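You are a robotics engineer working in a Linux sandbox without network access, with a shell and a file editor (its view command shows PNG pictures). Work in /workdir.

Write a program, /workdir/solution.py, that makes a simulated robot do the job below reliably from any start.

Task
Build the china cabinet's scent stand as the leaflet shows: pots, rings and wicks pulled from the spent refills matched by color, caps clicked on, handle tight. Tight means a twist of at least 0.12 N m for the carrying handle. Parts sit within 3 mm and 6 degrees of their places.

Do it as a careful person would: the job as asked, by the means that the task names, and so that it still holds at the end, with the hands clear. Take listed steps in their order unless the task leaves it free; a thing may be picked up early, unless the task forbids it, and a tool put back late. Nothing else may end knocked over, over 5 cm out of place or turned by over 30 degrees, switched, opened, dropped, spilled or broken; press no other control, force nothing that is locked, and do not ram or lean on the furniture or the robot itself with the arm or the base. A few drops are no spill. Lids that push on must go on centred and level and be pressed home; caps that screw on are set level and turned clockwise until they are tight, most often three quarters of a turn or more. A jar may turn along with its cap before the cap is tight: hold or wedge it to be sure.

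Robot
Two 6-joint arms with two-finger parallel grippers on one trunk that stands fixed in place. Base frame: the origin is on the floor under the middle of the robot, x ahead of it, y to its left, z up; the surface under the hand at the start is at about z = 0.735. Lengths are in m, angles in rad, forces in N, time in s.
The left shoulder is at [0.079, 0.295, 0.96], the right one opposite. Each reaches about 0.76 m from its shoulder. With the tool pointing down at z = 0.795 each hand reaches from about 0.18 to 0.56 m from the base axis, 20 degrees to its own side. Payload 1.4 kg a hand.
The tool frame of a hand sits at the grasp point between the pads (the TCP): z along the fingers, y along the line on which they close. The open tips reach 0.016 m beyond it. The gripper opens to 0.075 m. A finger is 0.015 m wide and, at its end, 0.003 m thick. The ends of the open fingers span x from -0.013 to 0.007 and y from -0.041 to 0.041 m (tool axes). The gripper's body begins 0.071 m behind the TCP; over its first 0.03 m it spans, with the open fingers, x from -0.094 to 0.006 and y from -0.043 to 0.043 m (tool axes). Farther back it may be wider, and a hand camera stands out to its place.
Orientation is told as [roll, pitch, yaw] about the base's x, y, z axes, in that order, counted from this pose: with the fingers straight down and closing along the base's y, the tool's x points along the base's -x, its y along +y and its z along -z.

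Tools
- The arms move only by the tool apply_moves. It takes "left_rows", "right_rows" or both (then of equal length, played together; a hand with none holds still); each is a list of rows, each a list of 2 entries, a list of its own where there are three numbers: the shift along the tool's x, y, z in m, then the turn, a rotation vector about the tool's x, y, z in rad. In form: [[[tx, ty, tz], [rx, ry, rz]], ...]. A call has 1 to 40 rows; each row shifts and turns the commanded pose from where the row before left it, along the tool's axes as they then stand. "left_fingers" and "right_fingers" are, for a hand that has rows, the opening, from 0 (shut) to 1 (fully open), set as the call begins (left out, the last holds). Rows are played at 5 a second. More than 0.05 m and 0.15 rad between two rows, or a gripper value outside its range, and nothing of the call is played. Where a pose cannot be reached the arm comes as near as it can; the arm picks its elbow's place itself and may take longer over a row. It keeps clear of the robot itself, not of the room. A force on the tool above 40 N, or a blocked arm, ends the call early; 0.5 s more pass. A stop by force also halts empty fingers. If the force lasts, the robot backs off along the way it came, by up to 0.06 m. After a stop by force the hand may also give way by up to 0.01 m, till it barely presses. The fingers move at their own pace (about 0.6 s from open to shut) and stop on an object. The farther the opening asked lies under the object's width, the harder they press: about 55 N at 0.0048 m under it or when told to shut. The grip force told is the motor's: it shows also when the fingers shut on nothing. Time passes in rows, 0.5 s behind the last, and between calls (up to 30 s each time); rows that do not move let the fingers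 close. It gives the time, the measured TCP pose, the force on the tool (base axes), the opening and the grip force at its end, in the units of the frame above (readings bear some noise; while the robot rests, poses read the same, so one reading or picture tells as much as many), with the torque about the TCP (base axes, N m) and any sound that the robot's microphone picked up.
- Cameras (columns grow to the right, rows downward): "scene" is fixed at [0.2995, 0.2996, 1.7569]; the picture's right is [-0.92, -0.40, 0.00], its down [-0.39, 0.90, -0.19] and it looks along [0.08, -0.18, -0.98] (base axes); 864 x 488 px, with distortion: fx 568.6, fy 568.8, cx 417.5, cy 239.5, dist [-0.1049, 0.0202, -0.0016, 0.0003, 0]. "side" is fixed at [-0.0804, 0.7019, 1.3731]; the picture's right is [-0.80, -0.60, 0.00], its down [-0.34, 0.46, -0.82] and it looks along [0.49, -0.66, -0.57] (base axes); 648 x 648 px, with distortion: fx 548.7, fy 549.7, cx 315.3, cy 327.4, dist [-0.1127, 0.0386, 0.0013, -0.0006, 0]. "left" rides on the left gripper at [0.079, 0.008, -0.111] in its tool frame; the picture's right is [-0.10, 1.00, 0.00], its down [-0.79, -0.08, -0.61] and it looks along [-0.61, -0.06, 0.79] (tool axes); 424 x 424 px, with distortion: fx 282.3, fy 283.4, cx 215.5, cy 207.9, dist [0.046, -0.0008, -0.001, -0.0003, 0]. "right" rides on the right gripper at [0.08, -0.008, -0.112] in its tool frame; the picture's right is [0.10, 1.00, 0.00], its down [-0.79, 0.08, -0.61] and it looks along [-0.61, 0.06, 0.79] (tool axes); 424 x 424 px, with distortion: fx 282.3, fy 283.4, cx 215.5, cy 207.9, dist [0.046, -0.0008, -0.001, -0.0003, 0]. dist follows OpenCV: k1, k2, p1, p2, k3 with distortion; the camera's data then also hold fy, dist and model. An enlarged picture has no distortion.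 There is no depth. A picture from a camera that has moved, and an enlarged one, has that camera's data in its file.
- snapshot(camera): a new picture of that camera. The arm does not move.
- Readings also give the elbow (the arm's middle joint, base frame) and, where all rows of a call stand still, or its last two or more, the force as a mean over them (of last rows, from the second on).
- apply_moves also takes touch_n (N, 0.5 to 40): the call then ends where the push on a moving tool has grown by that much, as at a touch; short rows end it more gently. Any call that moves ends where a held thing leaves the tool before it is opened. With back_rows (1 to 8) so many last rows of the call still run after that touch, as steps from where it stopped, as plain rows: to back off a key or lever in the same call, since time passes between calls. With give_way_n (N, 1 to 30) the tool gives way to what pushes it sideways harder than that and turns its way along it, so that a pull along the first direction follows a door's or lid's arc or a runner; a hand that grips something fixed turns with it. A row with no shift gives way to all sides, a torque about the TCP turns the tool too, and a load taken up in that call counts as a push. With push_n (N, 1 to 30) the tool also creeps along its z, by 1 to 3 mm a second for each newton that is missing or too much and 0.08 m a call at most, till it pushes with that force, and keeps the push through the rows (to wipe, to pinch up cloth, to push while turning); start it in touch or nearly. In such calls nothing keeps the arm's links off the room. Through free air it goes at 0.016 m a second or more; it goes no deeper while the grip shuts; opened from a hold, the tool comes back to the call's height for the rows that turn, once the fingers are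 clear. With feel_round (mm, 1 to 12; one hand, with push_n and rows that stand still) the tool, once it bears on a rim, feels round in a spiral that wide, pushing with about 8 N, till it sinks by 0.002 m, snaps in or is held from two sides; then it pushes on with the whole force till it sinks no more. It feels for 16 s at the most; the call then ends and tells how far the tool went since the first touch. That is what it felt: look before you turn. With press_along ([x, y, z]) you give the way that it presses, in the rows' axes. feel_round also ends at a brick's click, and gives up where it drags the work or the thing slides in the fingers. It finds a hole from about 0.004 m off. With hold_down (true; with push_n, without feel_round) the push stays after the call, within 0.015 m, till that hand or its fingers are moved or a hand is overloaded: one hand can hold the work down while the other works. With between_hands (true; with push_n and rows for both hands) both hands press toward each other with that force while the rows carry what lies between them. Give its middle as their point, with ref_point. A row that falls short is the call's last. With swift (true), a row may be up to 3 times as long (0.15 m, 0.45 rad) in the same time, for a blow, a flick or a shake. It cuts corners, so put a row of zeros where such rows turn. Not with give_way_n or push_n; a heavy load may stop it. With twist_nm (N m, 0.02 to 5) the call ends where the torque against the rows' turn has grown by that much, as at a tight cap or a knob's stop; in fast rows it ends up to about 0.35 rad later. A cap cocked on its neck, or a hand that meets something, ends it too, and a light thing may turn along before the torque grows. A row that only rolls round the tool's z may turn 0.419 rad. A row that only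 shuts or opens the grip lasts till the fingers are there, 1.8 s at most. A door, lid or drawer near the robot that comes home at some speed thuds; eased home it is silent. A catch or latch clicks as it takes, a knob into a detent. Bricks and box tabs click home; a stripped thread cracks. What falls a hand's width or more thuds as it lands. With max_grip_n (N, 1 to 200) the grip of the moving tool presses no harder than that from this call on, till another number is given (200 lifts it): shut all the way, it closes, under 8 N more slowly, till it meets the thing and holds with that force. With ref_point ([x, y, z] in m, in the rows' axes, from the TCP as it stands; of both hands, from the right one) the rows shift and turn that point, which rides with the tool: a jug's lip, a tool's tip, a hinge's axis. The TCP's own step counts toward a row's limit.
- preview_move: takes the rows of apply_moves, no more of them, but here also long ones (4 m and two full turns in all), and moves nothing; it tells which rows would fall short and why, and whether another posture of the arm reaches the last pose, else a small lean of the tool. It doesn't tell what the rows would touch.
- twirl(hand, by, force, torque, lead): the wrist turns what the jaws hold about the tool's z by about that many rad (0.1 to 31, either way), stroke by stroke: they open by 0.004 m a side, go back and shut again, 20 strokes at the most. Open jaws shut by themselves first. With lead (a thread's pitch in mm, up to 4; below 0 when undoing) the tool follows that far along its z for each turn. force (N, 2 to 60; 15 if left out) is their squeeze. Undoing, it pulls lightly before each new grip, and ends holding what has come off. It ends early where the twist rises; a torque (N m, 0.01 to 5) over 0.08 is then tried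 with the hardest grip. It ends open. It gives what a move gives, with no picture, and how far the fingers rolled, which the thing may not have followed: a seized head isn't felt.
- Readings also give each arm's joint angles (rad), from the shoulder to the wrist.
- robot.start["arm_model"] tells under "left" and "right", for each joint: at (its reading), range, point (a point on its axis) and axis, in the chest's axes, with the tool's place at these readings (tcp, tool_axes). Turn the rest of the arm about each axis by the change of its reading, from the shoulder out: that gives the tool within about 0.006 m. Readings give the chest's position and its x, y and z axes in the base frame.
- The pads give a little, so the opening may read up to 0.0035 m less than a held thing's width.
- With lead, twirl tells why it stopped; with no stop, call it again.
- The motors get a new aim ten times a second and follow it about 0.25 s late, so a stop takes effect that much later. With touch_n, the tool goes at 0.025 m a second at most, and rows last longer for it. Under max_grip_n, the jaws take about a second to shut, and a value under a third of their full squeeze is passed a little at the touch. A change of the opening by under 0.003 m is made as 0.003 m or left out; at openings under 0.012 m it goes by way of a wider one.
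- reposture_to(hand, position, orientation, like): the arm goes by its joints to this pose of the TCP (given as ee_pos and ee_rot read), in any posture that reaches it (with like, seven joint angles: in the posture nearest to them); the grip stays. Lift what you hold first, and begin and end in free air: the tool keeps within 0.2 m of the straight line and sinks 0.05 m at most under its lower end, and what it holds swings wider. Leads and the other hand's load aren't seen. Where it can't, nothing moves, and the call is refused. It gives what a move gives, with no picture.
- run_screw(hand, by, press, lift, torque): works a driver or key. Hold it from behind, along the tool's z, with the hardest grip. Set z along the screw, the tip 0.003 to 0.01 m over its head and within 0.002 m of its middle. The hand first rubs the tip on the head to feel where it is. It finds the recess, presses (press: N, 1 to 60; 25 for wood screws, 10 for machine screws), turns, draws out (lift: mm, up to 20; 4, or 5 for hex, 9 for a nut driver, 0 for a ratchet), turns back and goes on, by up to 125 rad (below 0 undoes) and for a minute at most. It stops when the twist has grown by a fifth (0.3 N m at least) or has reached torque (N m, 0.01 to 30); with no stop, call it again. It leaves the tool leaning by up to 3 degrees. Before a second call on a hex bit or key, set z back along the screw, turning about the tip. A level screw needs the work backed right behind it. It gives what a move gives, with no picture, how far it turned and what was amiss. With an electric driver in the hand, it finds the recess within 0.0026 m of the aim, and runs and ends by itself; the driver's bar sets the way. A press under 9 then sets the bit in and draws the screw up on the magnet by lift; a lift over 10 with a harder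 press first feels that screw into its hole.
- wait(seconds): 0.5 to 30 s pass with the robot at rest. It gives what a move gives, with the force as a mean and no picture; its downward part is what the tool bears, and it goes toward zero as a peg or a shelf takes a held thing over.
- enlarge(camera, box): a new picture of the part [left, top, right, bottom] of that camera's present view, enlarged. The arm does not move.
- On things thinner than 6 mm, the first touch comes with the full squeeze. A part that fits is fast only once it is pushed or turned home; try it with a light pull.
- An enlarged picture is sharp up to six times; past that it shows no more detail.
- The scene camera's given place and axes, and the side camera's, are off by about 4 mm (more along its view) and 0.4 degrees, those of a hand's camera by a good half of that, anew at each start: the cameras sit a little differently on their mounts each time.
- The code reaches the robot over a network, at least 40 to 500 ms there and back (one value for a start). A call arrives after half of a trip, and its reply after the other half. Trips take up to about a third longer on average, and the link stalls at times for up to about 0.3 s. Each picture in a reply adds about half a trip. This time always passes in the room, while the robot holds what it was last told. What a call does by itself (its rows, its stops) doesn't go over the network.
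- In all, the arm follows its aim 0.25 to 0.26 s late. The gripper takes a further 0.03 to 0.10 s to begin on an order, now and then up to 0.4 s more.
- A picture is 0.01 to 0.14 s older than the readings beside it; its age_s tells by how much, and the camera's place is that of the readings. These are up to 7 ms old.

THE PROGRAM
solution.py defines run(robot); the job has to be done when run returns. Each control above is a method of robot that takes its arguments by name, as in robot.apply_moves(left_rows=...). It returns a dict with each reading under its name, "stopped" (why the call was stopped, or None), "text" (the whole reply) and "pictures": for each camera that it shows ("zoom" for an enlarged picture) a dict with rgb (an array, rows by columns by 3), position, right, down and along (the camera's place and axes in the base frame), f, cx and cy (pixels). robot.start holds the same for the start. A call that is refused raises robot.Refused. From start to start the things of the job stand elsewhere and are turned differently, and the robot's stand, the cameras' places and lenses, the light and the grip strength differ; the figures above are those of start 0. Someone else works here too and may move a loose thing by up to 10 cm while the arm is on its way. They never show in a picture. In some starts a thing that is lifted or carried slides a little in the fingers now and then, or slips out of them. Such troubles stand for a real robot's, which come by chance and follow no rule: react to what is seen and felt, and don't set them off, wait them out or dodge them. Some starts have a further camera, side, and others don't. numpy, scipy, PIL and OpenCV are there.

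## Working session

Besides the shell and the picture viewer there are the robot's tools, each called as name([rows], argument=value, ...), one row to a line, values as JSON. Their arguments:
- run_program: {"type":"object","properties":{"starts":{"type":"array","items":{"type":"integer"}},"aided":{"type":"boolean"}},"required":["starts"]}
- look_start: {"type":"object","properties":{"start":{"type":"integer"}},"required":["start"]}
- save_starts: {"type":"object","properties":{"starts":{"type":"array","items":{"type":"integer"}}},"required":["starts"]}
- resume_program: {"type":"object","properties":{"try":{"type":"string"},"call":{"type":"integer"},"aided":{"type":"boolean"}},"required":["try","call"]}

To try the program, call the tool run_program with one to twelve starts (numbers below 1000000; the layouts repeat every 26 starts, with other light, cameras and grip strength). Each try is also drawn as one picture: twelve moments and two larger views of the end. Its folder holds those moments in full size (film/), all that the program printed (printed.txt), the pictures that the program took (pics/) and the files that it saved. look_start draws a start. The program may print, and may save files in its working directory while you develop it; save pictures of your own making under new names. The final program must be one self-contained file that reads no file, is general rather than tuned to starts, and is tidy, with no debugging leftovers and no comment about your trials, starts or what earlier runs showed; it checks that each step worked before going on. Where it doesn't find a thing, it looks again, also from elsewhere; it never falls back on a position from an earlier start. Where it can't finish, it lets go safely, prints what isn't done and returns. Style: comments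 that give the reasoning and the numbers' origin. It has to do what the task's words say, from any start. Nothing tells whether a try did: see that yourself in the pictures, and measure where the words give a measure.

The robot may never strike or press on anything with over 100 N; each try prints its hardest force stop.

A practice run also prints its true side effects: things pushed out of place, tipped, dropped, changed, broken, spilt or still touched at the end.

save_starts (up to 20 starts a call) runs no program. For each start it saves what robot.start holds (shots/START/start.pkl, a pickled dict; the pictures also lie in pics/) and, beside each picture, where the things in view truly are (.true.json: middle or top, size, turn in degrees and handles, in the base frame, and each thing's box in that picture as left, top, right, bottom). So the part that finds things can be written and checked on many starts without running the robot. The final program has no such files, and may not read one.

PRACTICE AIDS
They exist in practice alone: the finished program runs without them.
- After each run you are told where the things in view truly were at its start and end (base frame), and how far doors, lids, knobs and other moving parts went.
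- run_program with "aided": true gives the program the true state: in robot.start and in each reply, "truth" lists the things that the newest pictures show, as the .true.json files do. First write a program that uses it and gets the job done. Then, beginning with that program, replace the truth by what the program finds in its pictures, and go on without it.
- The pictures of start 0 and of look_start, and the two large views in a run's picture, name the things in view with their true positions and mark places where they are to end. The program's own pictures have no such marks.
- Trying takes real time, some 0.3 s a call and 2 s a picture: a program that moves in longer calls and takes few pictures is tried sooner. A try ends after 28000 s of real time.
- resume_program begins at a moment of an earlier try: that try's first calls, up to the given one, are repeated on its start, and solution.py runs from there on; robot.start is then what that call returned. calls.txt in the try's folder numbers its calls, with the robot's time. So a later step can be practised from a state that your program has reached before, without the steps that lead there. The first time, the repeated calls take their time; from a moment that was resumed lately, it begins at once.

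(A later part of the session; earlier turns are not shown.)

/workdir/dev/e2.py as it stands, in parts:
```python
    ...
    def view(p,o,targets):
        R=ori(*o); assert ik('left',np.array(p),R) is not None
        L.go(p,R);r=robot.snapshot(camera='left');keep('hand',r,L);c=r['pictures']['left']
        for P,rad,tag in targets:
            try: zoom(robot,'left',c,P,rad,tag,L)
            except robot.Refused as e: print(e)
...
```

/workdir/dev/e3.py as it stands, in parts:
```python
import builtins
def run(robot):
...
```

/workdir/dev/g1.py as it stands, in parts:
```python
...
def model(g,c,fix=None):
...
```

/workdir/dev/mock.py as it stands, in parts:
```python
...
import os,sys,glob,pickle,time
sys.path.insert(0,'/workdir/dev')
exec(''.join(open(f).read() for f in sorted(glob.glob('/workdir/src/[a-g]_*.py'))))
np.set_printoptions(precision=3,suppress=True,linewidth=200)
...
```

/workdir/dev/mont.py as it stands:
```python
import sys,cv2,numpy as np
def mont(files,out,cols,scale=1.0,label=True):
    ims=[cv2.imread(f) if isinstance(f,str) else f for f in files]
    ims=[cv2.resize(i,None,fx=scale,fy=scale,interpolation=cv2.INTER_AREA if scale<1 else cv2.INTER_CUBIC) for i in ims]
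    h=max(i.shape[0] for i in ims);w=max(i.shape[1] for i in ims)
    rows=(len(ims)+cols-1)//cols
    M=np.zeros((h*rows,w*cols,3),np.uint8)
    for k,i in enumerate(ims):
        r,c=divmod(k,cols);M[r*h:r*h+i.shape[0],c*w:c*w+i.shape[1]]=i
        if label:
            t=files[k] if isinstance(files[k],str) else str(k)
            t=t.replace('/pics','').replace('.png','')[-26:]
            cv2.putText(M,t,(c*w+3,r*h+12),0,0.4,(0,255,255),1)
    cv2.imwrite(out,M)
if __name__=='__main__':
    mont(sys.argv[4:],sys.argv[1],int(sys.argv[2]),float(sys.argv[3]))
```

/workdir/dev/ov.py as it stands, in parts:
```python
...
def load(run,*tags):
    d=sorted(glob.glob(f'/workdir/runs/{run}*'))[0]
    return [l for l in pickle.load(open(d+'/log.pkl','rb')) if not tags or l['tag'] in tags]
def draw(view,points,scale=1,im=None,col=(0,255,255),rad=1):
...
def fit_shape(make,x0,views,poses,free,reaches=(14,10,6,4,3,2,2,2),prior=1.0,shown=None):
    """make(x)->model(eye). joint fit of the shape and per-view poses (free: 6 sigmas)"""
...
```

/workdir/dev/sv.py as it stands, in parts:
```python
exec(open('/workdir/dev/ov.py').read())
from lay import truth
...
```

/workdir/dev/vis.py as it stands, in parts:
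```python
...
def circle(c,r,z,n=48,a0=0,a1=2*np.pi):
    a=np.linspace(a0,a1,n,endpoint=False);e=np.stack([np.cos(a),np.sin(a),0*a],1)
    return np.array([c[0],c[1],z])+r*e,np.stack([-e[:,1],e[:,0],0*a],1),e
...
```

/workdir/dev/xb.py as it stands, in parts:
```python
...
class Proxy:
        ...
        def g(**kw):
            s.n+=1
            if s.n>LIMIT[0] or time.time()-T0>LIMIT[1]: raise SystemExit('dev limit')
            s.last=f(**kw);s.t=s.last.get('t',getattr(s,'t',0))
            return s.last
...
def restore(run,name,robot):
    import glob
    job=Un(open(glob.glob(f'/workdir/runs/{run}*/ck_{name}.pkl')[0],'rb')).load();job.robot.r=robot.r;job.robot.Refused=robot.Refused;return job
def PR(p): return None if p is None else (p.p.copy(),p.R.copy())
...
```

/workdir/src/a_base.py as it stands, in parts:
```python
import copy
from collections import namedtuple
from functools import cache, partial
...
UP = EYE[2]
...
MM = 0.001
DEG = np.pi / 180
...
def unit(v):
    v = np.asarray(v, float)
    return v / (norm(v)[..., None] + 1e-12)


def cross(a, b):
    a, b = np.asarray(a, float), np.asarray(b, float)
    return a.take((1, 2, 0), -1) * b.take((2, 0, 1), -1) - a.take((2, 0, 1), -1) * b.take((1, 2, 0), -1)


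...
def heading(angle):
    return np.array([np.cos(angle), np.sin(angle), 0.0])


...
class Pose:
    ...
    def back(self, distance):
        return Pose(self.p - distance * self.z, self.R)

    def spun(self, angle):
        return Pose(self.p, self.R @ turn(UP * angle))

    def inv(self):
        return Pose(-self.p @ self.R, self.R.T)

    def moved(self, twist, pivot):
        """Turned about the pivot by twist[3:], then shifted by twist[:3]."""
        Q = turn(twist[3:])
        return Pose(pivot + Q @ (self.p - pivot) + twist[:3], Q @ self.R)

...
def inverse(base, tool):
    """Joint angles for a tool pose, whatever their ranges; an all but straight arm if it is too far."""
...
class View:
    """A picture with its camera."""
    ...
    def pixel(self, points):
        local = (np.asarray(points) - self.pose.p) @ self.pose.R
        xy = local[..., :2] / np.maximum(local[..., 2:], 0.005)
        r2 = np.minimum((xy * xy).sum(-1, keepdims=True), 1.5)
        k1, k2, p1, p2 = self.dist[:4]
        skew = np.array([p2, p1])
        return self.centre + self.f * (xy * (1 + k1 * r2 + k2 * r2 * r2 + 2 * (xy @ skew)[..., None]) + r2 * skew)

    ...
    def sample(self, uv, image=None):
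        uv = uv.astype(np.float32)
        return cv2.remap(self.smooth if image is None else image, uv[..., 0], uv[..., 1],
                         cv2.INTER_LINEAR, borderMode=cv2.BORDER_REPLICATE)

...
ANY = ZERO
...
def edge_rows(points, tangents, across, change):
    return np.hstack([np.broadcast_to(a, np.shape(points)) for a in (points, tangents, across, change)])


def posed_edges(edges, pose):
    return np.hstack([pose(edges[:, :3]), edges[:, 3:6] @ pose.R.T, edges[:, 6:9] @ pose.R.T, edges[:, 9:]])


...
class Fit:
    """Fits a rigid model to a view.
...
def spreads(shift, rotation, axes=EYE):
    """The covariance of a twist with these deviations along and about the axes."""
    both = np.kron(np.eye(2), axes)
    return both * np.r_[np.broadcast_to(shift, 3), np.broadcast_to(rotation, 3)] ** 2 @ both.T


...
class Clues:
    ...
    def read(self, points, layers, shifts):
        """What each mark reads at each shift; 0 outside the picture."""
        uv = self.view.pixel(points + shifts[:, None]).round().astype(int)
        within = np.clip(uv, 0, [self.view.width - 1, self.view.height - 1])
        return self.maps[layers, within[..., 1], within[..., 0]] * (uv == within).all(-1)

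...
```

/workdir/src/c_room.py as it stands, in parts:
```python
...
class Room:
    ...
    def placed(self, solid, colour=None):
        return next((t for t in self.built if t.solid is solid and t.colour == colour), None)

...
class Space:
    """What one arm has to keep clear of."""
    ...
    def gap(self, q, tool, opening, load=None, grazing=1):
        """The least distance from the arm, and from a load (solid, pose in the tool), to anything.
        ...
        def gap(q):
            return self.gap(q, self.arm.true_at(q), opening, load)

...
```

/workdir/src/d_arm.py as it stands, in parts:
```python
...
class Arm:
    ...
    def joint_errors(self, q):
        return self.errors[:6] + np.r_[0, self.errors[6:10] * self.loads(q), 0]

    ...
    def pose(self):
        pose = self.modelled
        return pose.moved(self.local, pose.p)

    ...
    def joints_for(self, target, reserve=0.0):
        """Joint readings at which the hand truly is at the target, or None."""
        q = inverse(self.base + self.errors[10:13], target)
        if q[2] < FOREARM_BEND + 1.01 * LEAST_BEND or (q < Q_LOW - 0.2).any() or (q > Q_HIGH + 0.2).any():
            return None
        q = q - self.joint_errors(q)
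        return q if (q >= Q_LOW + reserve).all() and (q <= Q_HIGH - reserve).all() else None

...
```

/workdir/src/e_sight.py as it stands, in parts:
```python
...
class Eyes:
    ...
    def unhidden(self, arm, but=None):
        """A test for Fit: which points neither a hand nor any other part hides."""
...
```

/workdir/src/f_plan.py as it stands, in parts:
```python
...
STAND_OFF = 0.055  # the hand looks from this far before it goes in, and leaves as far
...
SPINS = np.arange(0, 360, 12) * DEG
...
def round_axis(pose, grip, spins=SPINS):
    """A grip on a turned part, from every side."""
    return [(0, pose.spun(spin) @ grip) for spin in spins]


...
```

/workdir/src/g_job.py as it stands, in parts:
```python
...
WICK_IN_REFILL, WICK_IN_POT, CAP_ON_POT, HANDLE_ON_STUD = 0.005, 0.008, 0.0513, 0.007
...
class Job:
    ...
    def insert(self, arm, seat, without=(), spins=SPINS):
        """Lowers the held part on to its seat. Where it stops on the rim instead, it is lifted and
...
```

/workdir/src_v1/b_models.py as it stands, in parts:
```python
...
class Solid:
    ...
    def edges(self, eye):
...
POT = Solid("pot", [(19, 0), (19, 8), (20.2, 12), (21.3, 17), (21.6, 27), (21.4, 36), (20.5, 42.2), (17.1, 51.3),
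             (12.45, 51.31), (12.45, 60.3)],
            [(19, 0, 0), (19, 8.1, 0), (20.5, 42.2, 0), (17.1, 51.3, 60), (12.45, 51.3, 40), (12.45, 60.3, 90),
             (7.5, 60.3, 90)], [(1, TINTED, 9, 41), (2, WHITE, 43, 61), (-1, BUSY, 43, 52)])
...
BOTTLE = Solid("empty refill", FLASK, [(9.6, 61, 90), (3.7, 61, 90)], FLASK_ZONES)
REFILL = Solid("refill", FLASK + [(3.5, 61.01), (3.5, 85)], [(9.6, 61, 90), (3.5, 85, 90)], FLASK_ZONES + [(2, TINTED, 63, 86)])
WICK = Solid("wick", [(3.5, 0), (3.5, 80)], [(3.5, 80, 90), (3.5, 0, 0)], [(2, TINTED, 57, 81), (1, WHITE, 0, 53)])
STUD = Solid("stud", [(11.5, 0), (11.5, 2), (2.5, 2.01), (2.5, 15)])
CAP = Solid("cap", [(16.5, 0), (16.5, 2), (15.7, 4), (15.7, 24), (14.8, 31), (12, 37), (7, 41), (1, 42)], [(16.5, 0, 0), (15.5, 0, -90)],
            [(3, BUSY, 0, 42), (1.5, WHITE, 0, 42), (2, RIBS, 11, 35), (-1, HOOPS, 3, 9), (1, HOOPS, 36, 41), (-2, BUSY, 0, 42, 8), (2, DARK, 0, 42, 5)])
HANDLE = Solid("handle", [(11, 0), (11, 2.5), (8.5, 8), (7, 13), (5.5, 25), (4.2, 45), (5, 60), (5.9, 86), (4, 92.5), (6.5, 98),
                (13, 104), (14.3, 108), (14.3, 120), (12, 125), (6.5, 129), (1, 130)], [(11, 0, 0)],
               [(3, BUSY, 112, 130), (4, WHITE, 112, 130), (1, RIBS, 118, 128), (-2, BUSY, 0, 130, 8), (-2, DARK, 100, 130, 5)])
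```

```bash
cd /workdir && cat > dev/lg.py <<'EOF'
"""Reading the logs of whole jobs."""
import sys,glob,pickle,io,types,os
sys.path.insert(0,'/workdir/dev')
exec(''.join(open(f).read() for f in sorted(glob.glob('/workdir/src/[a-g]_*.py'))))
from mont import mont
np.set_printoptions(precision=4,suppress=True,linewidth=200)
SOLIDS=dict(POT=POT,BOTTLE=BOTTLE,REFILL=REFILL,WICK=WICK,CAP=CAP,HANDLE=HANDLE,STUD=STUD)
def mkobj(n,d):
    c=globals()[n];o=c.__new__(c);o.__dict__.update(d);return o
class Un(pickle.Unpickler):
    def persistent_load(s,k): return SOLIDS.get(k)
    def find_class(s,m,n):
        if n in globals() and not m.startswith(('numpy','builtins','copyreg','collections','scipy')): return globals()[n]
        return super().find_class(m,n)
def state(l): return Un(io.BytesIO(l['state'])).load()
def rgb_of(l): return l['rgb'] if 'rgb' in l else cv2.imdecode(np.frombuffer(l['img'],np.uint8),1)
def lview(l):
    R=l['R'];return View(dict(rgb=rgb_of(l),right=R[:,0],down=R[:,1],along=R[:,2],position=l['p'],f=l['f'][0],fy=l['f'][1],cx=l['c'][0],cy=l['c'][1],dist=l['dist']))
def load(run,*tags):
    d=sorted(glob.glob(f'/workdir/runs/{run}*'))[0]
    return [l for l in pickle.load(open(d+'/log.pkl','rb')) if not tags or l['tag'] in tags]
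def draw(view,points,scale=1,im=None,col=(0,255,255),rad=1):
    if im is None: im=cv2.resize(view.rgb[...,::-1],None,fx=scale,fy=scale,interpolation=cv2.INTER_CUBIC)
    if len(points):
        for u in view.pixel(np.array(points)):
            if np.abs(u).max()<5000: cv2.circle(im,tuple(int(x) for x in ((u+.5)*scale-.5)*8),int(rad*8),col,-1,cv2.LINE_AA,3)
    return im
def medges(model,pose,view): return posed_edges(model(pose.inv()(view.pose.p)),pose)[:,:3]
def label(im,t,y=26): cv2.putText(im,t,(4,y),0,.5,(0,0,0),3);cv2.putText(im,t,(4,y),0,.5,(0,255,255),1);return im
def note(*a): pass
def snap(*a): pass
EOF
cat > dev/cl.py <<'EOF'
# cl.py run cols scale n1 n2 ... : close looks with the fit drawn
exec(open('/workdir/dev/lg.py').read())
run,cols,scale=sys.argv[1:4];ns=[int(x) for x in sys.argv[4:]]
ims=[]
for l in load(run,'close','stand'):
    if l['n'] in ns:
        v=lview(l)
        if l['tag']=='close':
            st=state(l);im=draw(v,medges(st[2].solid.edges,Pose(*l['fit']),v)) if not os.environ.get('RAW') else v.rgb[...,::-1].copy()
        else:
            eyes,arm=state(l);E=medges(eyes.stand_model,eyes.room.stand,v);ok=eyes.unhidden(arm)(v,E)
            im=draw(v,E[ok],im=draw(v,E[~ok],col=(0,0,255),rad=.6))
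        ims.append(label(im,f"{l['n']} {l.get('name','')}"))
mont(ims,'/workdir/pics/m1.png',int(cols),float(scale),False)
EOF
grep -n "close.*cap\|plan cap\|down\|Setback" runs/026_start54/printed.txt | cut -c1-170 | head -60; RAW=1 python3 dev/cl.py 026_start74 4 0.9 424 431 489 507 509 511 520 549
```

```text
76:[ 212 t  383 r  565 c  56] down left yellow empty refill [0.3563 0.183  0.743 ]
99:[ 274 t  506 r  764 c  69] down right purple empty refill [ 0.3611 -0.2928  0.743 ]
122:[ 339 t  628 r  966 c  83] down left red empty refill [0.4336 0.2783 0.743 ]
145:[ 400 t  747 r 1154 c  96] down right green empty refill [ 0.4327 -0.3875  0.743 ]
148:[ 406 t  750 r 1171 c 106] plan cap left cost 1.3 at [0.46   0.1366 0.7595] rest [0.4747 0.1842 0.7644]
149:[ 409 t  770 r 1184 c 107]   close left cap  score 0.74 share 0.43/94 moved [ 0.  -1.6  0.1] [ 0.8 -0.  -0.8] est-true [-3.9 -2.   0.6] tilt 90.8/90 yaw -91/175.0
151:[ 418 t  792 r 1217 c 107] down left cap [0.4754 0.1642 0.759 ]
154:[ 424 t  796 r 1232 c 115] plan cap left cost 1.8 at [0.4758 0.1858 0.7595] rest [0.4163 0.0989 0.769 ]
155:[ 427 t  814 r 1244 c 116]   close left cap  score 0.77 share 0.28/68 moved [-2.1 -2.9  0.8] [ -11.9   -1.4 -178.9] est-true [-7.3 -3.1  1.3] tilt 89.2/90 yaw -89/2.0
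156:[ 427 t  814 r 1244 c 116] replan cap True 3.1281219393907236
157:[ 427 t  814 r 1246 c 117] plan cap left cost 1.3 at [0.4737 0.1829 0.7603] rest [0.4747 0.1842 0.7644]
158:[ 429 t  820 r 1251 c 118]   close left cap  score 0.59 share 0.29/93 moved [ 1.8 -1.   0. ] [-0.7 -0.   0.2] est-true [-5.5 -4.1  1.4] tilt 88.4/90 yaw -89/2.0
160:[ 438 t  842 r 1278 c 118] down left cap [0.4756 0.1642 0.7587]
163:[ 444 t  846 r 1295 c 128] plan cap left cost 1.3 at [0.4758 0.1839 0.7595] rest [0.4747 0.1842 0.7644]
164:[ 447 t  865 r 1308 c 129]   close left cap  score 0.77 share 0.55/93 moved [-1.8 -1.9  0.1] [-0.  -0.   0.5] est-true [-6.  -1.1  0.6] tilt 90.0/90 yaw -90/-178.0
166:[ 459 t  891 r 1342 c 129] down left cap [0.4751 0.1637 0.7588]
169:[ 465 t  895 r 1358 c 137] plan cap left cost 1.8 at [0.4768 0.1868 0.7595] rest [0.4163 0.0989 0.769 ]
170:[ 468 t  912 r 1370 c 138]   close left cap  score 0.74 share 0.42/65 moved [-3.4 -1.5  0.5] [  11.6    2.4 -178.6] est-true [-6.6 -0.7  1. ] tilt 91.5/90 yaw -89/2.0
171:[ 468 t  912 r 1370 c 138] replan cap True 3.122417017456927
172:[ 468 t  912 r 1371 c 139] plan cap left cost 1.3 at [0.4734 0.1853 0.76  ] rest [0.4747 0.1842 0.7644]
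173:[ 470 t  919 r 1377 c 140]   close left cap  score 0.65 share 0.49/59 moved [ 0.8  1.5 -0.1] [ 40.1  -8.5 175.3] est-true [-5.8  0.8  0.9] tilt 85.6/90 yaw 90/2.0
174:[ 470 t  919 r 1377 c 140] replan cap False 3.1295753330750133
175:[ 470 t  919 r 1378 c 141] plan cap left cost 1.8 at [0.4742 0.1868 0.7599] rest [0.4163 0.0989 0.769 ]
176:[ 472 t  924 r 1382 c 142]   close left cap  score 0.59 share 0.37/38 moved [ 1.5 -7.8  1.6] [1.5 0.1 1.8] est-true [-4.3 -7.   2.5] tilt 84.1/90 yaw 92/2.0
178:[ 481 t  942 r 1406 c 142]   close left cap held score 0.57 share 0.58/26 moved [-0.6 -3.5  0.8] [-1.1  1.1  0.3] est-true [-5.3 -1.7 -5.8] tilt 3.0/4 yaw 67/88.0
179:[ 485 t  949 r 1415 c 142] down left cap [0.4135 0.0909 0.743 ]
182:[ 491 t  953 r 1431 c 150] plan cap left cost 0.0 at [0.4147 0.0966 0.764 ] rest None
183:[ 494 t  969 r 1440 c 150]   close left cap  score 0.75 share 0.77/53 moved [-2.2 -4.2  0. ] [ 0.3 -0.3  0. ] est-true [-5.5 -2.6  0. ] tilt 0.4/0 yaw -138/90.0
186:[ 504 t  982 r 1455 c 151]   close left cap held score 0.67 share 0.84/31 moved [ 0.8 -0.3  0.8] [-1.5 -1.8 -0. ] est-true [-5.6 -0.9  0.3] tilt 2.7/1 yaw 145/78.0
195:[ 526 t 1012 r 1512 c 159] plan cap left cost 1.1 at [0.5723 0.177  0.7595] rest [0.4436 0.1273 0.7637]
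196:[ 529 t 1028 r 1524 c 160]   close left cap  score 0.64 share 0.75/52 moved [-2.6 -2.5 -0.4] [-1.3  0.3 -0.4] est-true [-5.3 -1.5  0.1] tilt 88.7/90 yaw -105/171.0
198:[ 540 t 1051 r 1558 c 160] down left cap [0.4556 0.1058 0.7588]
201:[ 546 t 1056 r 1574 c 167] plan cap left cost 1.8 at [0.4482 0.1248 0.7595] rest [0.4163 0.0989 0.769 ]
202:[ 549 t 1072 r 1585 c 168]   close left cap  score 0.81 share 0.37/67 moved [ 1.1 -3.   0.9] [ -4.6  -1.9 177.6] est-true [-2.7 -4.2  1.4] tilt 89.7/90 yaw -62/30.0
203:[ 549 t 1072 r 1585 c 168] replan cap True 3.1014597466034997
204:[ 549 t 1072 r 1587 c 170] plan cap left cost 1.3 at [0.4493 0.1218 0.7604] rest [0.4747 0.1842 0.7644]
205:[ 551 t 1078 r 1593 c 171]   close left cap  score 0.71 share 0.78/60 moved [-3.6  4.  -0.3] [  14.2    8.6 -178.2] est-true [-6.3 -0.2  1.1] tilt 89.1/90 yaw 119/30.
206:[ 551 t 1078 r 1593 c 171] replan cap True 3.1222807060839504
207:[ 551 t 1078 r 1593 c 172] plan cap left cost 1.8 at [0.4457 0.1258 0.7601] rest [0.4163 0.0989 0.769 ]
208:[ 553 t 1083 r 1599 c 173]   close left cap  score 0.82 share 0.51/71 moved [ 5.1 -3.6  1.4] [ -6.9  -2.2 178. ] est-true [-1.2 -3.8  2.5] tilt 88.3/90 yaw -63/30.0
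209:[ 553 t 1083 r 1599 c 173] replan cap True 3.1078509411707165
210:[ 553 t 1083 r 1600 c 174] plan cap left cost 1.3 at [0.4508 0.1222 0.7615] rest [0.4747 0.1842 0.7644]
211:[ 555 t 1089 r 1606 c 175]   close left cap  score 0.71 share 0.27/59 moved [-5.7  4.9 -0.4] [  28.5   -1.2 -174.1] est-true [-6.9  1.1  2.1] tilt 97.8/90 yaw 120/30.
212:[ 555 t 1089 r 1606 c 175] replan cap True 3.0935496758536583
213:[ 555 t 1089 r 1607 c 177] plan cap left cost 0.5 at [0.4451 0.1271 0.7611] rest [0.4445 0.1257 0.7644]
214:[ 557 t 1094 r 1612 c 178]   close left cap  score 0.69 share 0.64/59 moved [ 0.9  0.7 -0. ] [ 7.8  4.3 -0.7] est-true [-6.   1.8  2.1] tilt 88.9/90 yaw 119/30.0
216:[ 567 t 1111 r 1633 c 178] down left cap [0.4569 0.1063 0.7588]
219:[ 573 t 1116 r 1650 c 185] plan cap left cost 1.8 at [0.4501 0.1219 0.7595] rest [0.4163 0.0989 0.769 ]
220:[ 576 t 1132 r 1661 c 186]   close left cap  score 0.81 share 0.50/68 moved [ 3.7 -4.4  1.6] [-10.9  -2.6 178.5] est-true [-1.2 -5.5  2.1] tilt 88.1/90 yaw -61/32.0
221:[ 576 t 1132 r 1661 c 186] replan cap True 3.118755103008727
222:[ 576 t 1132 r 1662 c 187] plan cap left cost 1.3 at [0.4538 0.1175 0.7611] rest [0.4747 0.1842 0.7644]
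223:[ 578 t 1138 r 1669 c 189]   close left cap  score 0.70 share 0.58/60 moved [-5.1  6.3 -0.4] [  19.2    6.6 -177.2] est-true [-6.2  0.8  1.6] tilt 90.5/90 yaw 121/32.
224:[ 578 t 1138 r 1669 c 189] replan cap True 3.1096357855936576
225:[ 578 t 1138 r 1669 c 189] plan cap left cost 1.8 at [0.4488 0.1238 0.7606] rest [0.4163 0.0989 0.769 ]
226:[ 580 t 1144 r 1674 c 190]   close left cap  score 0.80 share 0.23/74 moved [ 5.7  4.3 -0.3] [  16.5   25.6 -160.9] est-true [-0.5  5.2  1.3] tilt 97.0/90 yaw -42/32.
227:Setback: the cap is not where it was.
230:[ 590 t 1156 r 1696 c 197] plan cap left cost 1.8 at [0.4501 0.1219 0.7595] rest [0.4163 0.0989 0.769 ]
231:[ 593 t 1172 r 1706 c 198]   close left cap  score 0.81 share 0.51/68 moved [ 3.9 -4.6  1.7] [-12.5  -3.5 178. ] est-true [-1.  -5.8  2.2] tilt 88.0/90 yaw -62/32.0
232:[ 593 t 1172 r 1706 c 198] replan cap True 3.1129479540403002
233:[ 593 t 1172 r 1708 c 200] plan cap left cost 1.3 at [0.454  0.1172 0.7612] rest [0.4747 0.1842 0.7644]
```

View /workdir/pics/m1.png

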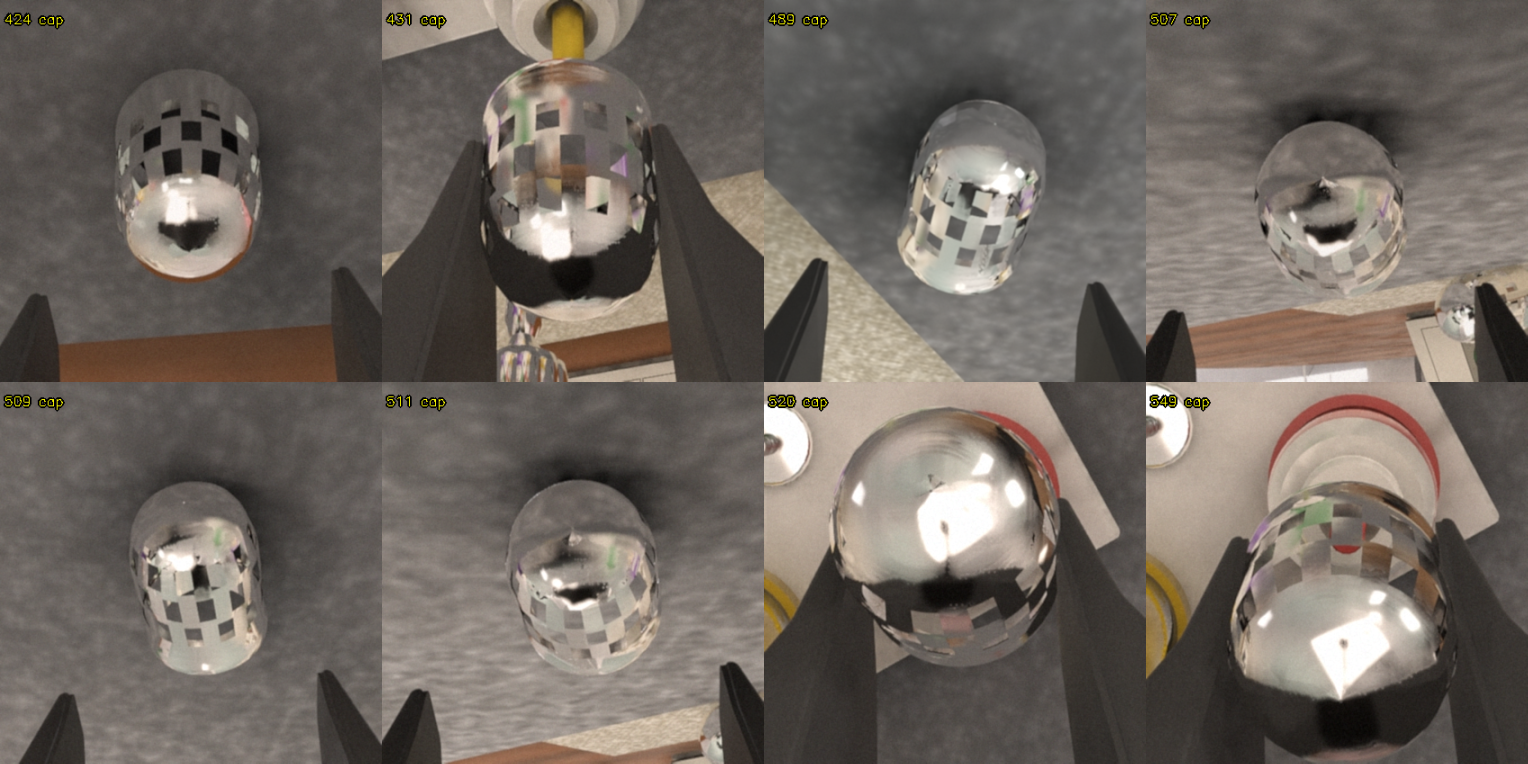

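```bash
cd /workdir && sed -n 76,90p runs/026_start74/printed.txt | cut -c1-190; grep -n "press.*True\|pull\|lowered" runs/026_start{54,65,74}/printed.txt | cut -d: -f3- | cut -c28-120 | head -48 | paste - - | column -t -s$'\t' | cut -c1-200; python3 dev/cl.py 026_start52 4 0.8 158 165 176 126; cp pics/m1.png pics/m2.png
```

```text
[ 211 t  344 r  517 c  51] down left yellow empty refill [0.3593 0.3278 0.743 ]
[ 217 t  347 r  524 c  52] check stand share 0.63/886 [-0.1  0.2] -0.0
[ 217 t  347 r  529 c  57] survey loose 9 built 5 missing []
[ 217 t  347 r  530 c  57] plan purple refill left cost 0.0 at [ 0.3591 -0.1458  0.7855] rest None
[ 220 t  362 r  539 c  58]   close left purple refill  score 0.83 share 0.68/108 moved [ 0.8 -2.2  1.5] [-1.3 -0.9  0. ] est-true [-5.1 -9.9  1.5] tilt 1.6/0 yaw 125/-93.0
[ 226 t  369 r  545 c  58] clasp left purple refill lean 20 w 0.018
Setback: the fingers shut to 18.0 mm on the purple refill.
[ 236 t  380 r  559 c  59] check stand share 0.63/913 [-0.1  0.2] 0.0
[ 236 t  380 r  565 c  65] survey loose 9 built 5 missing []
[ 236 t  380 r  565 c  65] plan purple refill left cost 0.0 at [ 0.3591 -0.1478  0.7855] rest None
[ 239 t  395 r  576 c  65]   close left purple refill  score 0.86 share 0.69/108 moved [-0.3 -0.   3.5] [-1.6 -0.5 -0. ] est-true [-6.2 -8.8  3.5] tilt 1.7/0 yaw 108/-92.0
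[ 244 t  401 r  581 c  65] clasp left purple refill lean 20 w 0.0055
[ 246 t  403 r  584 c  65]   close left purple refill held score 0.87 share 0.62/72 moved [-0.2  0.1  0.3] [ 0.3 -0.4  0. ] est-true [-4.8 -7.6  2.6] tilt 0.7/1 yaw -153/-92.0
[ 248 t  407 r  590 c  66]   close left purple refill held score 0.93 share 0.71/73 moved [0.2 0.3 0.1] [ 1.1  0.3 -0.2] est-true [-4.8 -4.8  1.3] tilt 13.3/13 yaw 86/-135.0
[ 251 t  414 r  600 c  66]   close right purple refill  score 0.88 share 0.70/73 moved [-3.1 -6.   0.5] [ 0.2  0.  -0. ] est-true [ -7.9 -10.8   1.8] tilt 13.1/13 yaw 86/-135.0bash: column: command not found
```

View /workdir/pics/m2.png

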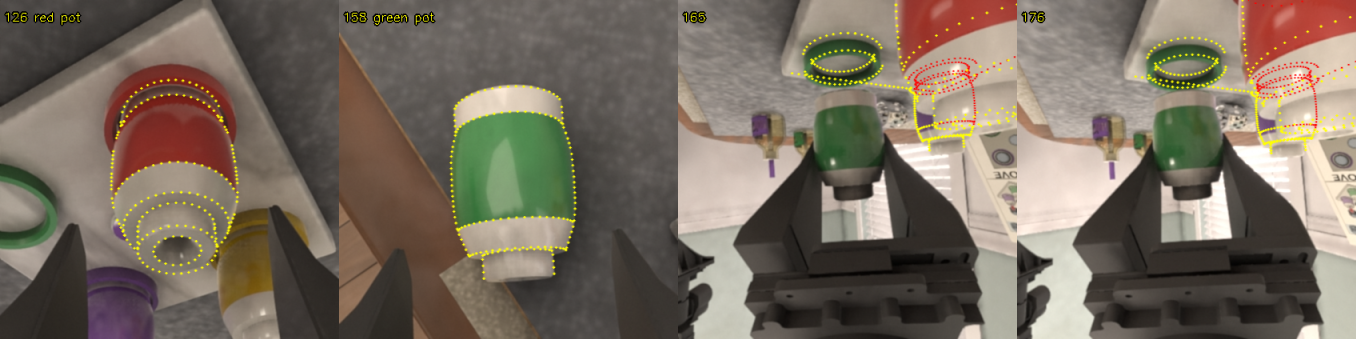

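```bash
cd /workdir && grep -h "press.*True\|pull" runs/026_start{54,65,74}/printed.txt | cut -c26-120 | tr '\n' ';'; echo; grep -h "lowered" runs/026_start{54,65}/printed.txt | cut -c36-90 | tr '\n' ';'; cat > /tmp/t1.py <<'EOF'
exec(open('/workdir/dev/lg.py').read())
l=load('026_start65','top')[-1];eyes,=state(l);room=eyes.room;arm=eyes.arms[1]
print(arm.held.inv().R, arm.held.inv().p, arm.errors[:6]/DEG, arm.errors[10:13],arm.base)
pot=room.placed(POT,'purple');seat=pot.pose+UP*WICK_IN_POT
sp=Space(room,arm,[pot])
for spin,(c,tool) in zip(SPINS,round_axis(seat,arm.held.inv())):
    st=[(tool.back(d), .02, None) for d in (0, 0.02, STAND_OFF)]+[(tool+UP*.065,.007,arm.load)]
    qs=[arm.joints_for(s[0],.02) for s in st]
    if any(q is not None for q in qs): print(round(spin/DEG),[None if q is None else round(sp.gap(q,*s,grazing=4)*1e3,1) for q,s in zip(qs,st)],inverse(arm.base,tool))
EOF
python3 /tmp/t1.py
```

```text
] pull ['heard: pop'] w 0.0054;] pull ['heard: pop'] w 0.0056;] pull ['heard: pop'] w 0.0056;] pull ['heard: pop'] w 0.0054;] press 16.0 lag [-31.  23. -65.] F [-1.   1.1 16.5] True;] pull ['heard: pop'] w 0.0057;] pull ['heard: pop'] w 0.0057;] pull ['heard: pop'] w 0.0053;] pull ['heard: pop'] w 0.0055;] pull ['heard: pop'] w 0.0055;] pull ['heard: pop'] w 0.0055;] press 16.0 lag [-30.  13. -49.] F [-2.8  1.6 15.1] True;] press 16.0 lag [-29.  19. -52.] F [ 1.4 -0.7 15.1] True;
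yellow pot height 0.7 miss [0.1 0.6];purple pot height -0.8 miss [0.7 0.4];red pot height 0.6 miss [0.7 0.7];green pot height 0.3 miss [ 0.2 -0.9];yellow wick height 38.3 miss [-0.5  0.1];purple wick height 44.3 miss [-0.1  0.1];red wick height 44.0 miss [ 0.1 -0.6];green wick height 41.4 miss [-0.1 -0.1];cap height 3.0 miss [ 0.8 -0.8];yellow pot height 0.6 miss [-0.1  0.2];purple pot height 0.8 miss [ 2.  -0.3];red pot height 1.6 miss [-0.3  0.3];green pot height 1.0 miss [ 0.1 -0. ];yellow wick height 42.3 miss [ 0.8 -0.7];[[-0.8038 -0.2051  0.5584]
 [-0.1832  0.9784  0.0957]
 [-0.5659 -0.0254 -0.8241]] [-0.0005  0.0003  0.0764] [ 0.0369 -1.1208 -0.4264 -3.1112  1.5924 -5.238 ] [-0.0175  0.0056  0.0005] [ 0.06 -0.3   0.96]
0 [np.float64(30.0), np.float64(30.0), np.float64(30.0), None] [0.5822 1.0448 0.8637 0.67   0.2264 0.2968]
12 [np.float64(30.0), np.float64(30.0), np.float64(30.0), None] [0.5606 1.0091 0.9367 0.6008 0.0996 0.1009]
24 [np.float64(30.0), np.float64(30.0), np.float64(30.0), None] [ 0.5378  1.      0.9551  0.585  -0.0316 -0.091 ]
36 [np.float64(30.0), np.float64(30.0), np.float64(30.0), None] [ 0.5151  1.0155  0.9225  0.6208 -0.1616 -0.2844]
48 [np.float64(30.0), np.float64(30.0), np.float64(30.0), None] [ 0.4938  1.0597  0.8313  0.7123 -0.2847 -0.4846]
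60 [None, None, np.float64(30.0), None] [ 0.4751  1.1497  0.6472  0.8775 -0.3951 -0.6966]
348 [np.float64(30.0), np.float64(30.0), np.float64(30.0), None] [0.6013 1.1178 0.7146 0.8041 0.3432 0.5017]
```

```bash
cd /workdir && cat >> /tmp/t1.py <<'EOF'
tool=seat.spun(24*DEG)@arm.held.inv();print(tool.p,tool.R)
for h in (0,.02,.04,.05,.06,.065):
    q=inverse(arm.base+arm.errors[10:13],tool+UP*h);print(h,q,arm.joint_errors(q))
EOF
python3 /tmp/t1.py | tail -9; grep "cal\|stand .*moved" runs/026_start65/printed.txt | grep "right" | head -12
```

```text
[0.5676 0.0042 0.8434] [[-0.6573 -0.5895  0.4696]
 [-0.4977  0.8074  0.3169]
 [-0.5659 -0.0254 -0.8241]]
0 [ 0.5126  1.0781  0.8078  0.655  -0.0459 -0.1117] [ 0.0006 -0.0029  0.014  -0.0517  0.0278 -0.0914]
0.02 [ 0.5126  1.0724  0.7393  0.7292 -0.0459 -0.1117] [ 0.0006 -0.0029  0.014  -0.0517  0.0278 -0.0914]
0.04 [ 0.5126  1.0798  0.6458  0.8153 -0.0459 -0.1117] [ 0.0006 -0.0029  0.014  -0.0517  0.0278 -0.0914]
0.05 [ 0.5126  1.0912  0.5839  0.8658 -0.0459 -0.1117] [ 0.0006 -0.0029  0.0139 -0.0517  0.0278 -0.0914]
0.06 [ 0.5126  1.1121  0.5029  0.9259 -0.0459 -0.1117] [ 0.0006 -0.0028  0.0137 -0.0517  0.0278 -0.0914]
0.065 [ 0.5126  1.1294  0.4486  0.9628 -0.0459 -0.1117] [ 0.0006 -0.0028  0.0135 -0.0517  0.0278 -0.0914]
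[  34 t   67 r   95 c  19] cal right 6 err deg [ 0.7 -1.1 -0.3 -2.8  1.7 -4.6] shift [-13.8   2.3  -1.8]
[ 104 t  154 r  220 c  34]   stand right moved [ 1.4 -2.9 -1.2]
[ 107 t  156 r  223 c  34]   stand right moved [-0.1  0.1  0.1]
[ 120 t  166 r  238 c  35]   stand right moved [-0.   0.1 -1.1]
```

```bash
cd /workdir && cat > /tmp/t2.py <<'EOF'
exec(open('/workdir/dev/lg.py').read())
ims=[]
for run,ns in (('026_start74',(424,457,431)),('026_start54',(494,504,409))):
  for l in load(run,'close'):
    if l['n'] in ns:
        v=lview(l);P=Pose(*l['fit']);eye=P.inv()(v.pose.p);a0=np.arctan2(eye[1],eye[0])
        A=a0+np.arange(-90,90,.5)*DEG;Z=np.arange(42,0,-.14)*MM
        r=np.interp(Z,CAP.z,CAP.r)
        pts=np.stack([r[:,None]*np.cos(A),r[:,None]*np.sin(A),Z[:,None]+0*A],-1)
        im=v.sample(v.pixel(P(pts)),v.rgb)[...,::-1].copy()
        for z in range(0,42,5): cv2.putText(im,str(z),(0,int((42-z)/.14)+3),0,.35,(0,255,255),1);im[int((42-z)/.14)-1,15:25]=(0,255,255)
        for a in range(0,360,40): im[-8:,a]=(0,255,255)
        ims.append(im)
mont(ims,'/workdir/pics/m1.png',3,1.4,False)
EOF
python3 /tmp/t2.py
```

```text
(no output)
```

View /workdir/pics/m1.png

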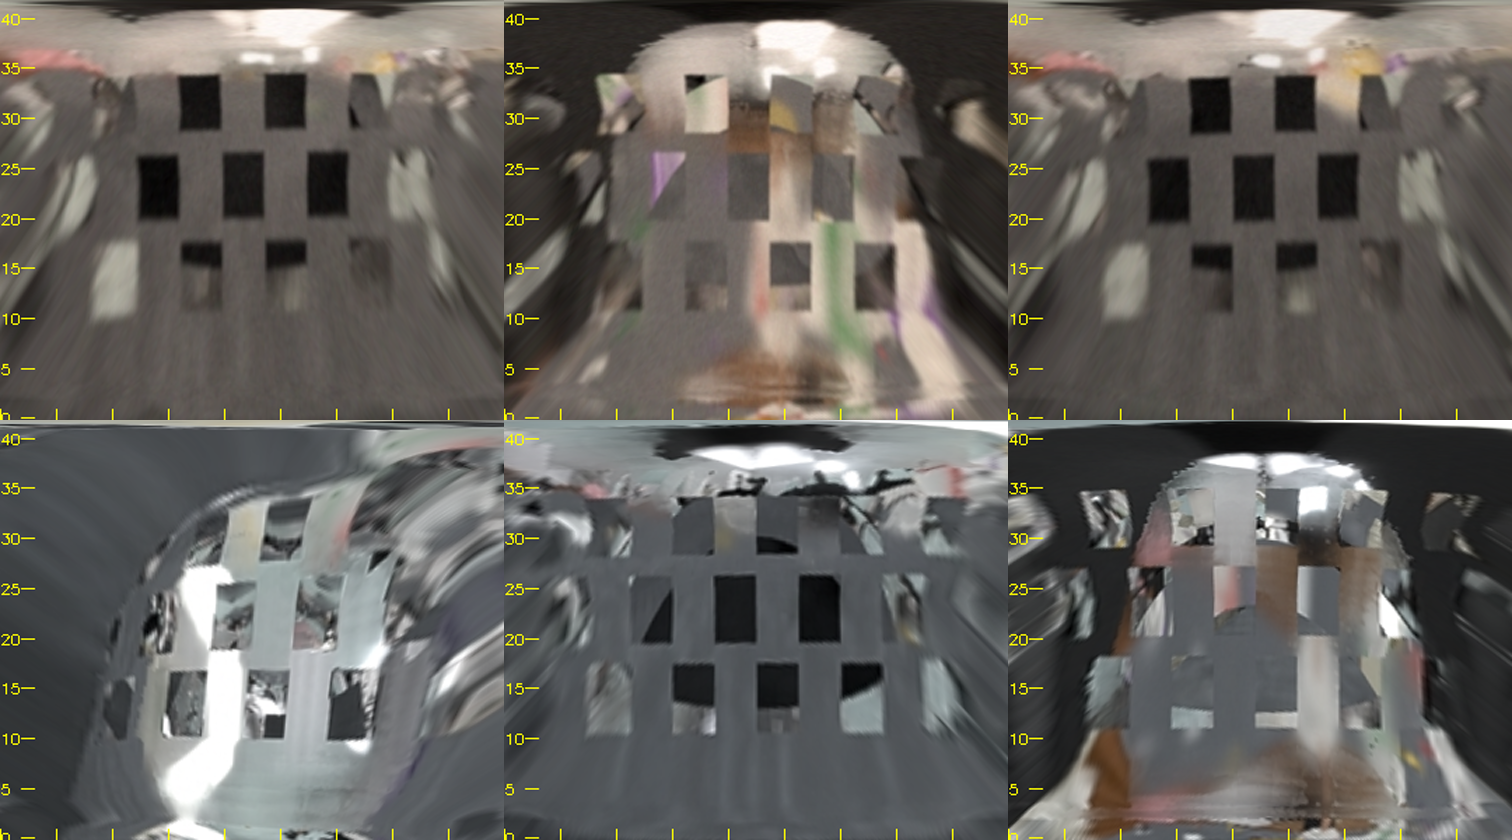

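```bash
cd /workdir && cat > /tmp/t3.py <<'EOF'
exec(open('/workdir/dev/lg.py').read())
exec(open('/workdir/dev/ov.py').read().split("def medges")[1].split("\n",1)[1])
def slots(x):
    rows=[];nrm=[]
    for k in range(3):
        (z0,z1,r0,r1)=x[4*k:4*k+4]*MM
        for i in range(12):
            a=(30*i+15*(k==1))*DEG
            c=[r*heading(b)+z*UP for r,z,b in ((r0,z0,a),(r0,z0,a+15*DEG),(r1,z1,a+15*DEG),(r1,z1,a))]
            n=unit(cross(c[1]-c[0],c[3]-c[0]))
            for j in range(4):
                p,q=c[j],c[(j+1)%4];s=np.array([.25,.5,.75] if j%2 else [.33,.67])[:,None]
                rows.append(edge_rows(p+s*(q-p),unit(q-p),cross(q-p,n),ANY));nrm.append(n+0*s)
    return np.vstack(rows),np.vstack(nrm)
def make(x):
    E,N=slots(np.array(x))
    return lambda eye: np.vstack([CAP.edges(eye),E[(unit(eye-E[:,:3])*N).sum(1)>0.3]])
x0=[11,17.7,15.7,15.7, 20,26.6,15.7,15.4, 29,34.5,15.05,13.2]
views=[];poses=[]
m=make(x0)
for run,ns in (('026_start74',(424,457,431,466,489)),('026_start54',(494,504,409,447,529))):
  for l in load(run,'close'):
    if l['n'] in ns:
        v=lview(l);P=Pose(*l['fit'])
        fits=[Fit(v,m,P.spun(s*DEG),spreads(3*MM,4*DEG),(8,6,4,3,2),P(UP*.021)) for s in range(0,30,3)]
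        f=max(fits,key=lambda f:f.share);print(l['n'],np.round([g.share for g in fits],2),f.count,f.twist[:3]*1e3,f.twist[3:]/DEG)
        views.append(v);poses.append(f.pose)
x,tw,res=fit_shape(make,x0,views,poses,[3*MM]*3+[3*DEG]*3,(4,3,2,2,2,2),prior=.5)
print(x.round(2),res)
mont([draw(v,medges(make(x),P.moved(t,P.p),v),1.5,rad=.9) for v,P,t in list(zip(views,poses,tw))[:6]],'/workdir/pics/m1.png',3,.8,False)
EOF
python3 /tmp/t3.py
```

```text
424 [0.8  0.8  0.45 0.61 0.6  0.62 0.6  0.42 0.8  0.79] 162 [-0.7089  0.2189  1.3208] [-0.4107 -0.1913  6.3518]
431 [0.78 0.78 0.51 0.45 0.63 0.62 0.63 0.48 0.5  0.78] 189 [-0.3694  0.0098  0.4262] [ 0.2062 -0.2988  0.2953]
457 [0.8  0.8  0.46 0.59 0.62 0.62 0.61 0.4  0.79 0.79] 169 [-1.0154  0.2381  1.6642] [-0.4531 -0.6608  0.1659]
466 [0.75 0.75 0.39 0.37 0.52 0.52 0.53 0.34 0.48 0.74] 189 [-1.3637  0.7469  1.2045] [-1.7292 -2.7062 -2.6668]
489 [0.45 0.43 0.56 0.58 0.55 0.47 0.74 0.78 0.76 0.77] 183 [-1.4894 -1.3483  1.1923] [ 1.6662 -0.2235 -2.2345]
409 [0.65 0.48 0.38 0.33 0.61 0.61 0.61 0.43 0.45 0.63] 214 [-2.0826 -1.0798 -1.7721] [-1.0232  9.7996 -4.8759]
447 [0.55 0.54 0.49 0.62 0.59 0.58 0.58 0.6  0.56 0.56] 210 [ 0.0379 -1.4868 -2.9022] [ 0.7424 -6.3585  0.5618]
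494 [0.85 0.85 0.85 0.64 0.62 0.61 0.62 0.65 0.85 0.84] 183 [-0.5479  0.3713  0.7062] [-0.5262 -0.515  -0.2149]
504 [0.72 0.72 0.5  0.39 0.64 0.61 0.61 0.38 0.52 0.72] 189 [ 0.2528 -0.3142 -0.1512] [ 1.4866  1.3333 -0.2995]
529 [0.86 0.86 0.86 0.84 0.46 0.69 0.68 0.66 0.71 0.5 ] 182 [-0.79   -1.3135  0.5124] [ 0.135  -4.3817  0.1215]
[10.65 17.55 15.74 15.77 19.59 26.5  15.73 15.57 28.55 34.47 15.28 13.47] [0.89 0.89 0.9  0.88 0.85 0.76 0.76 0.93 0.92 0.92]
```

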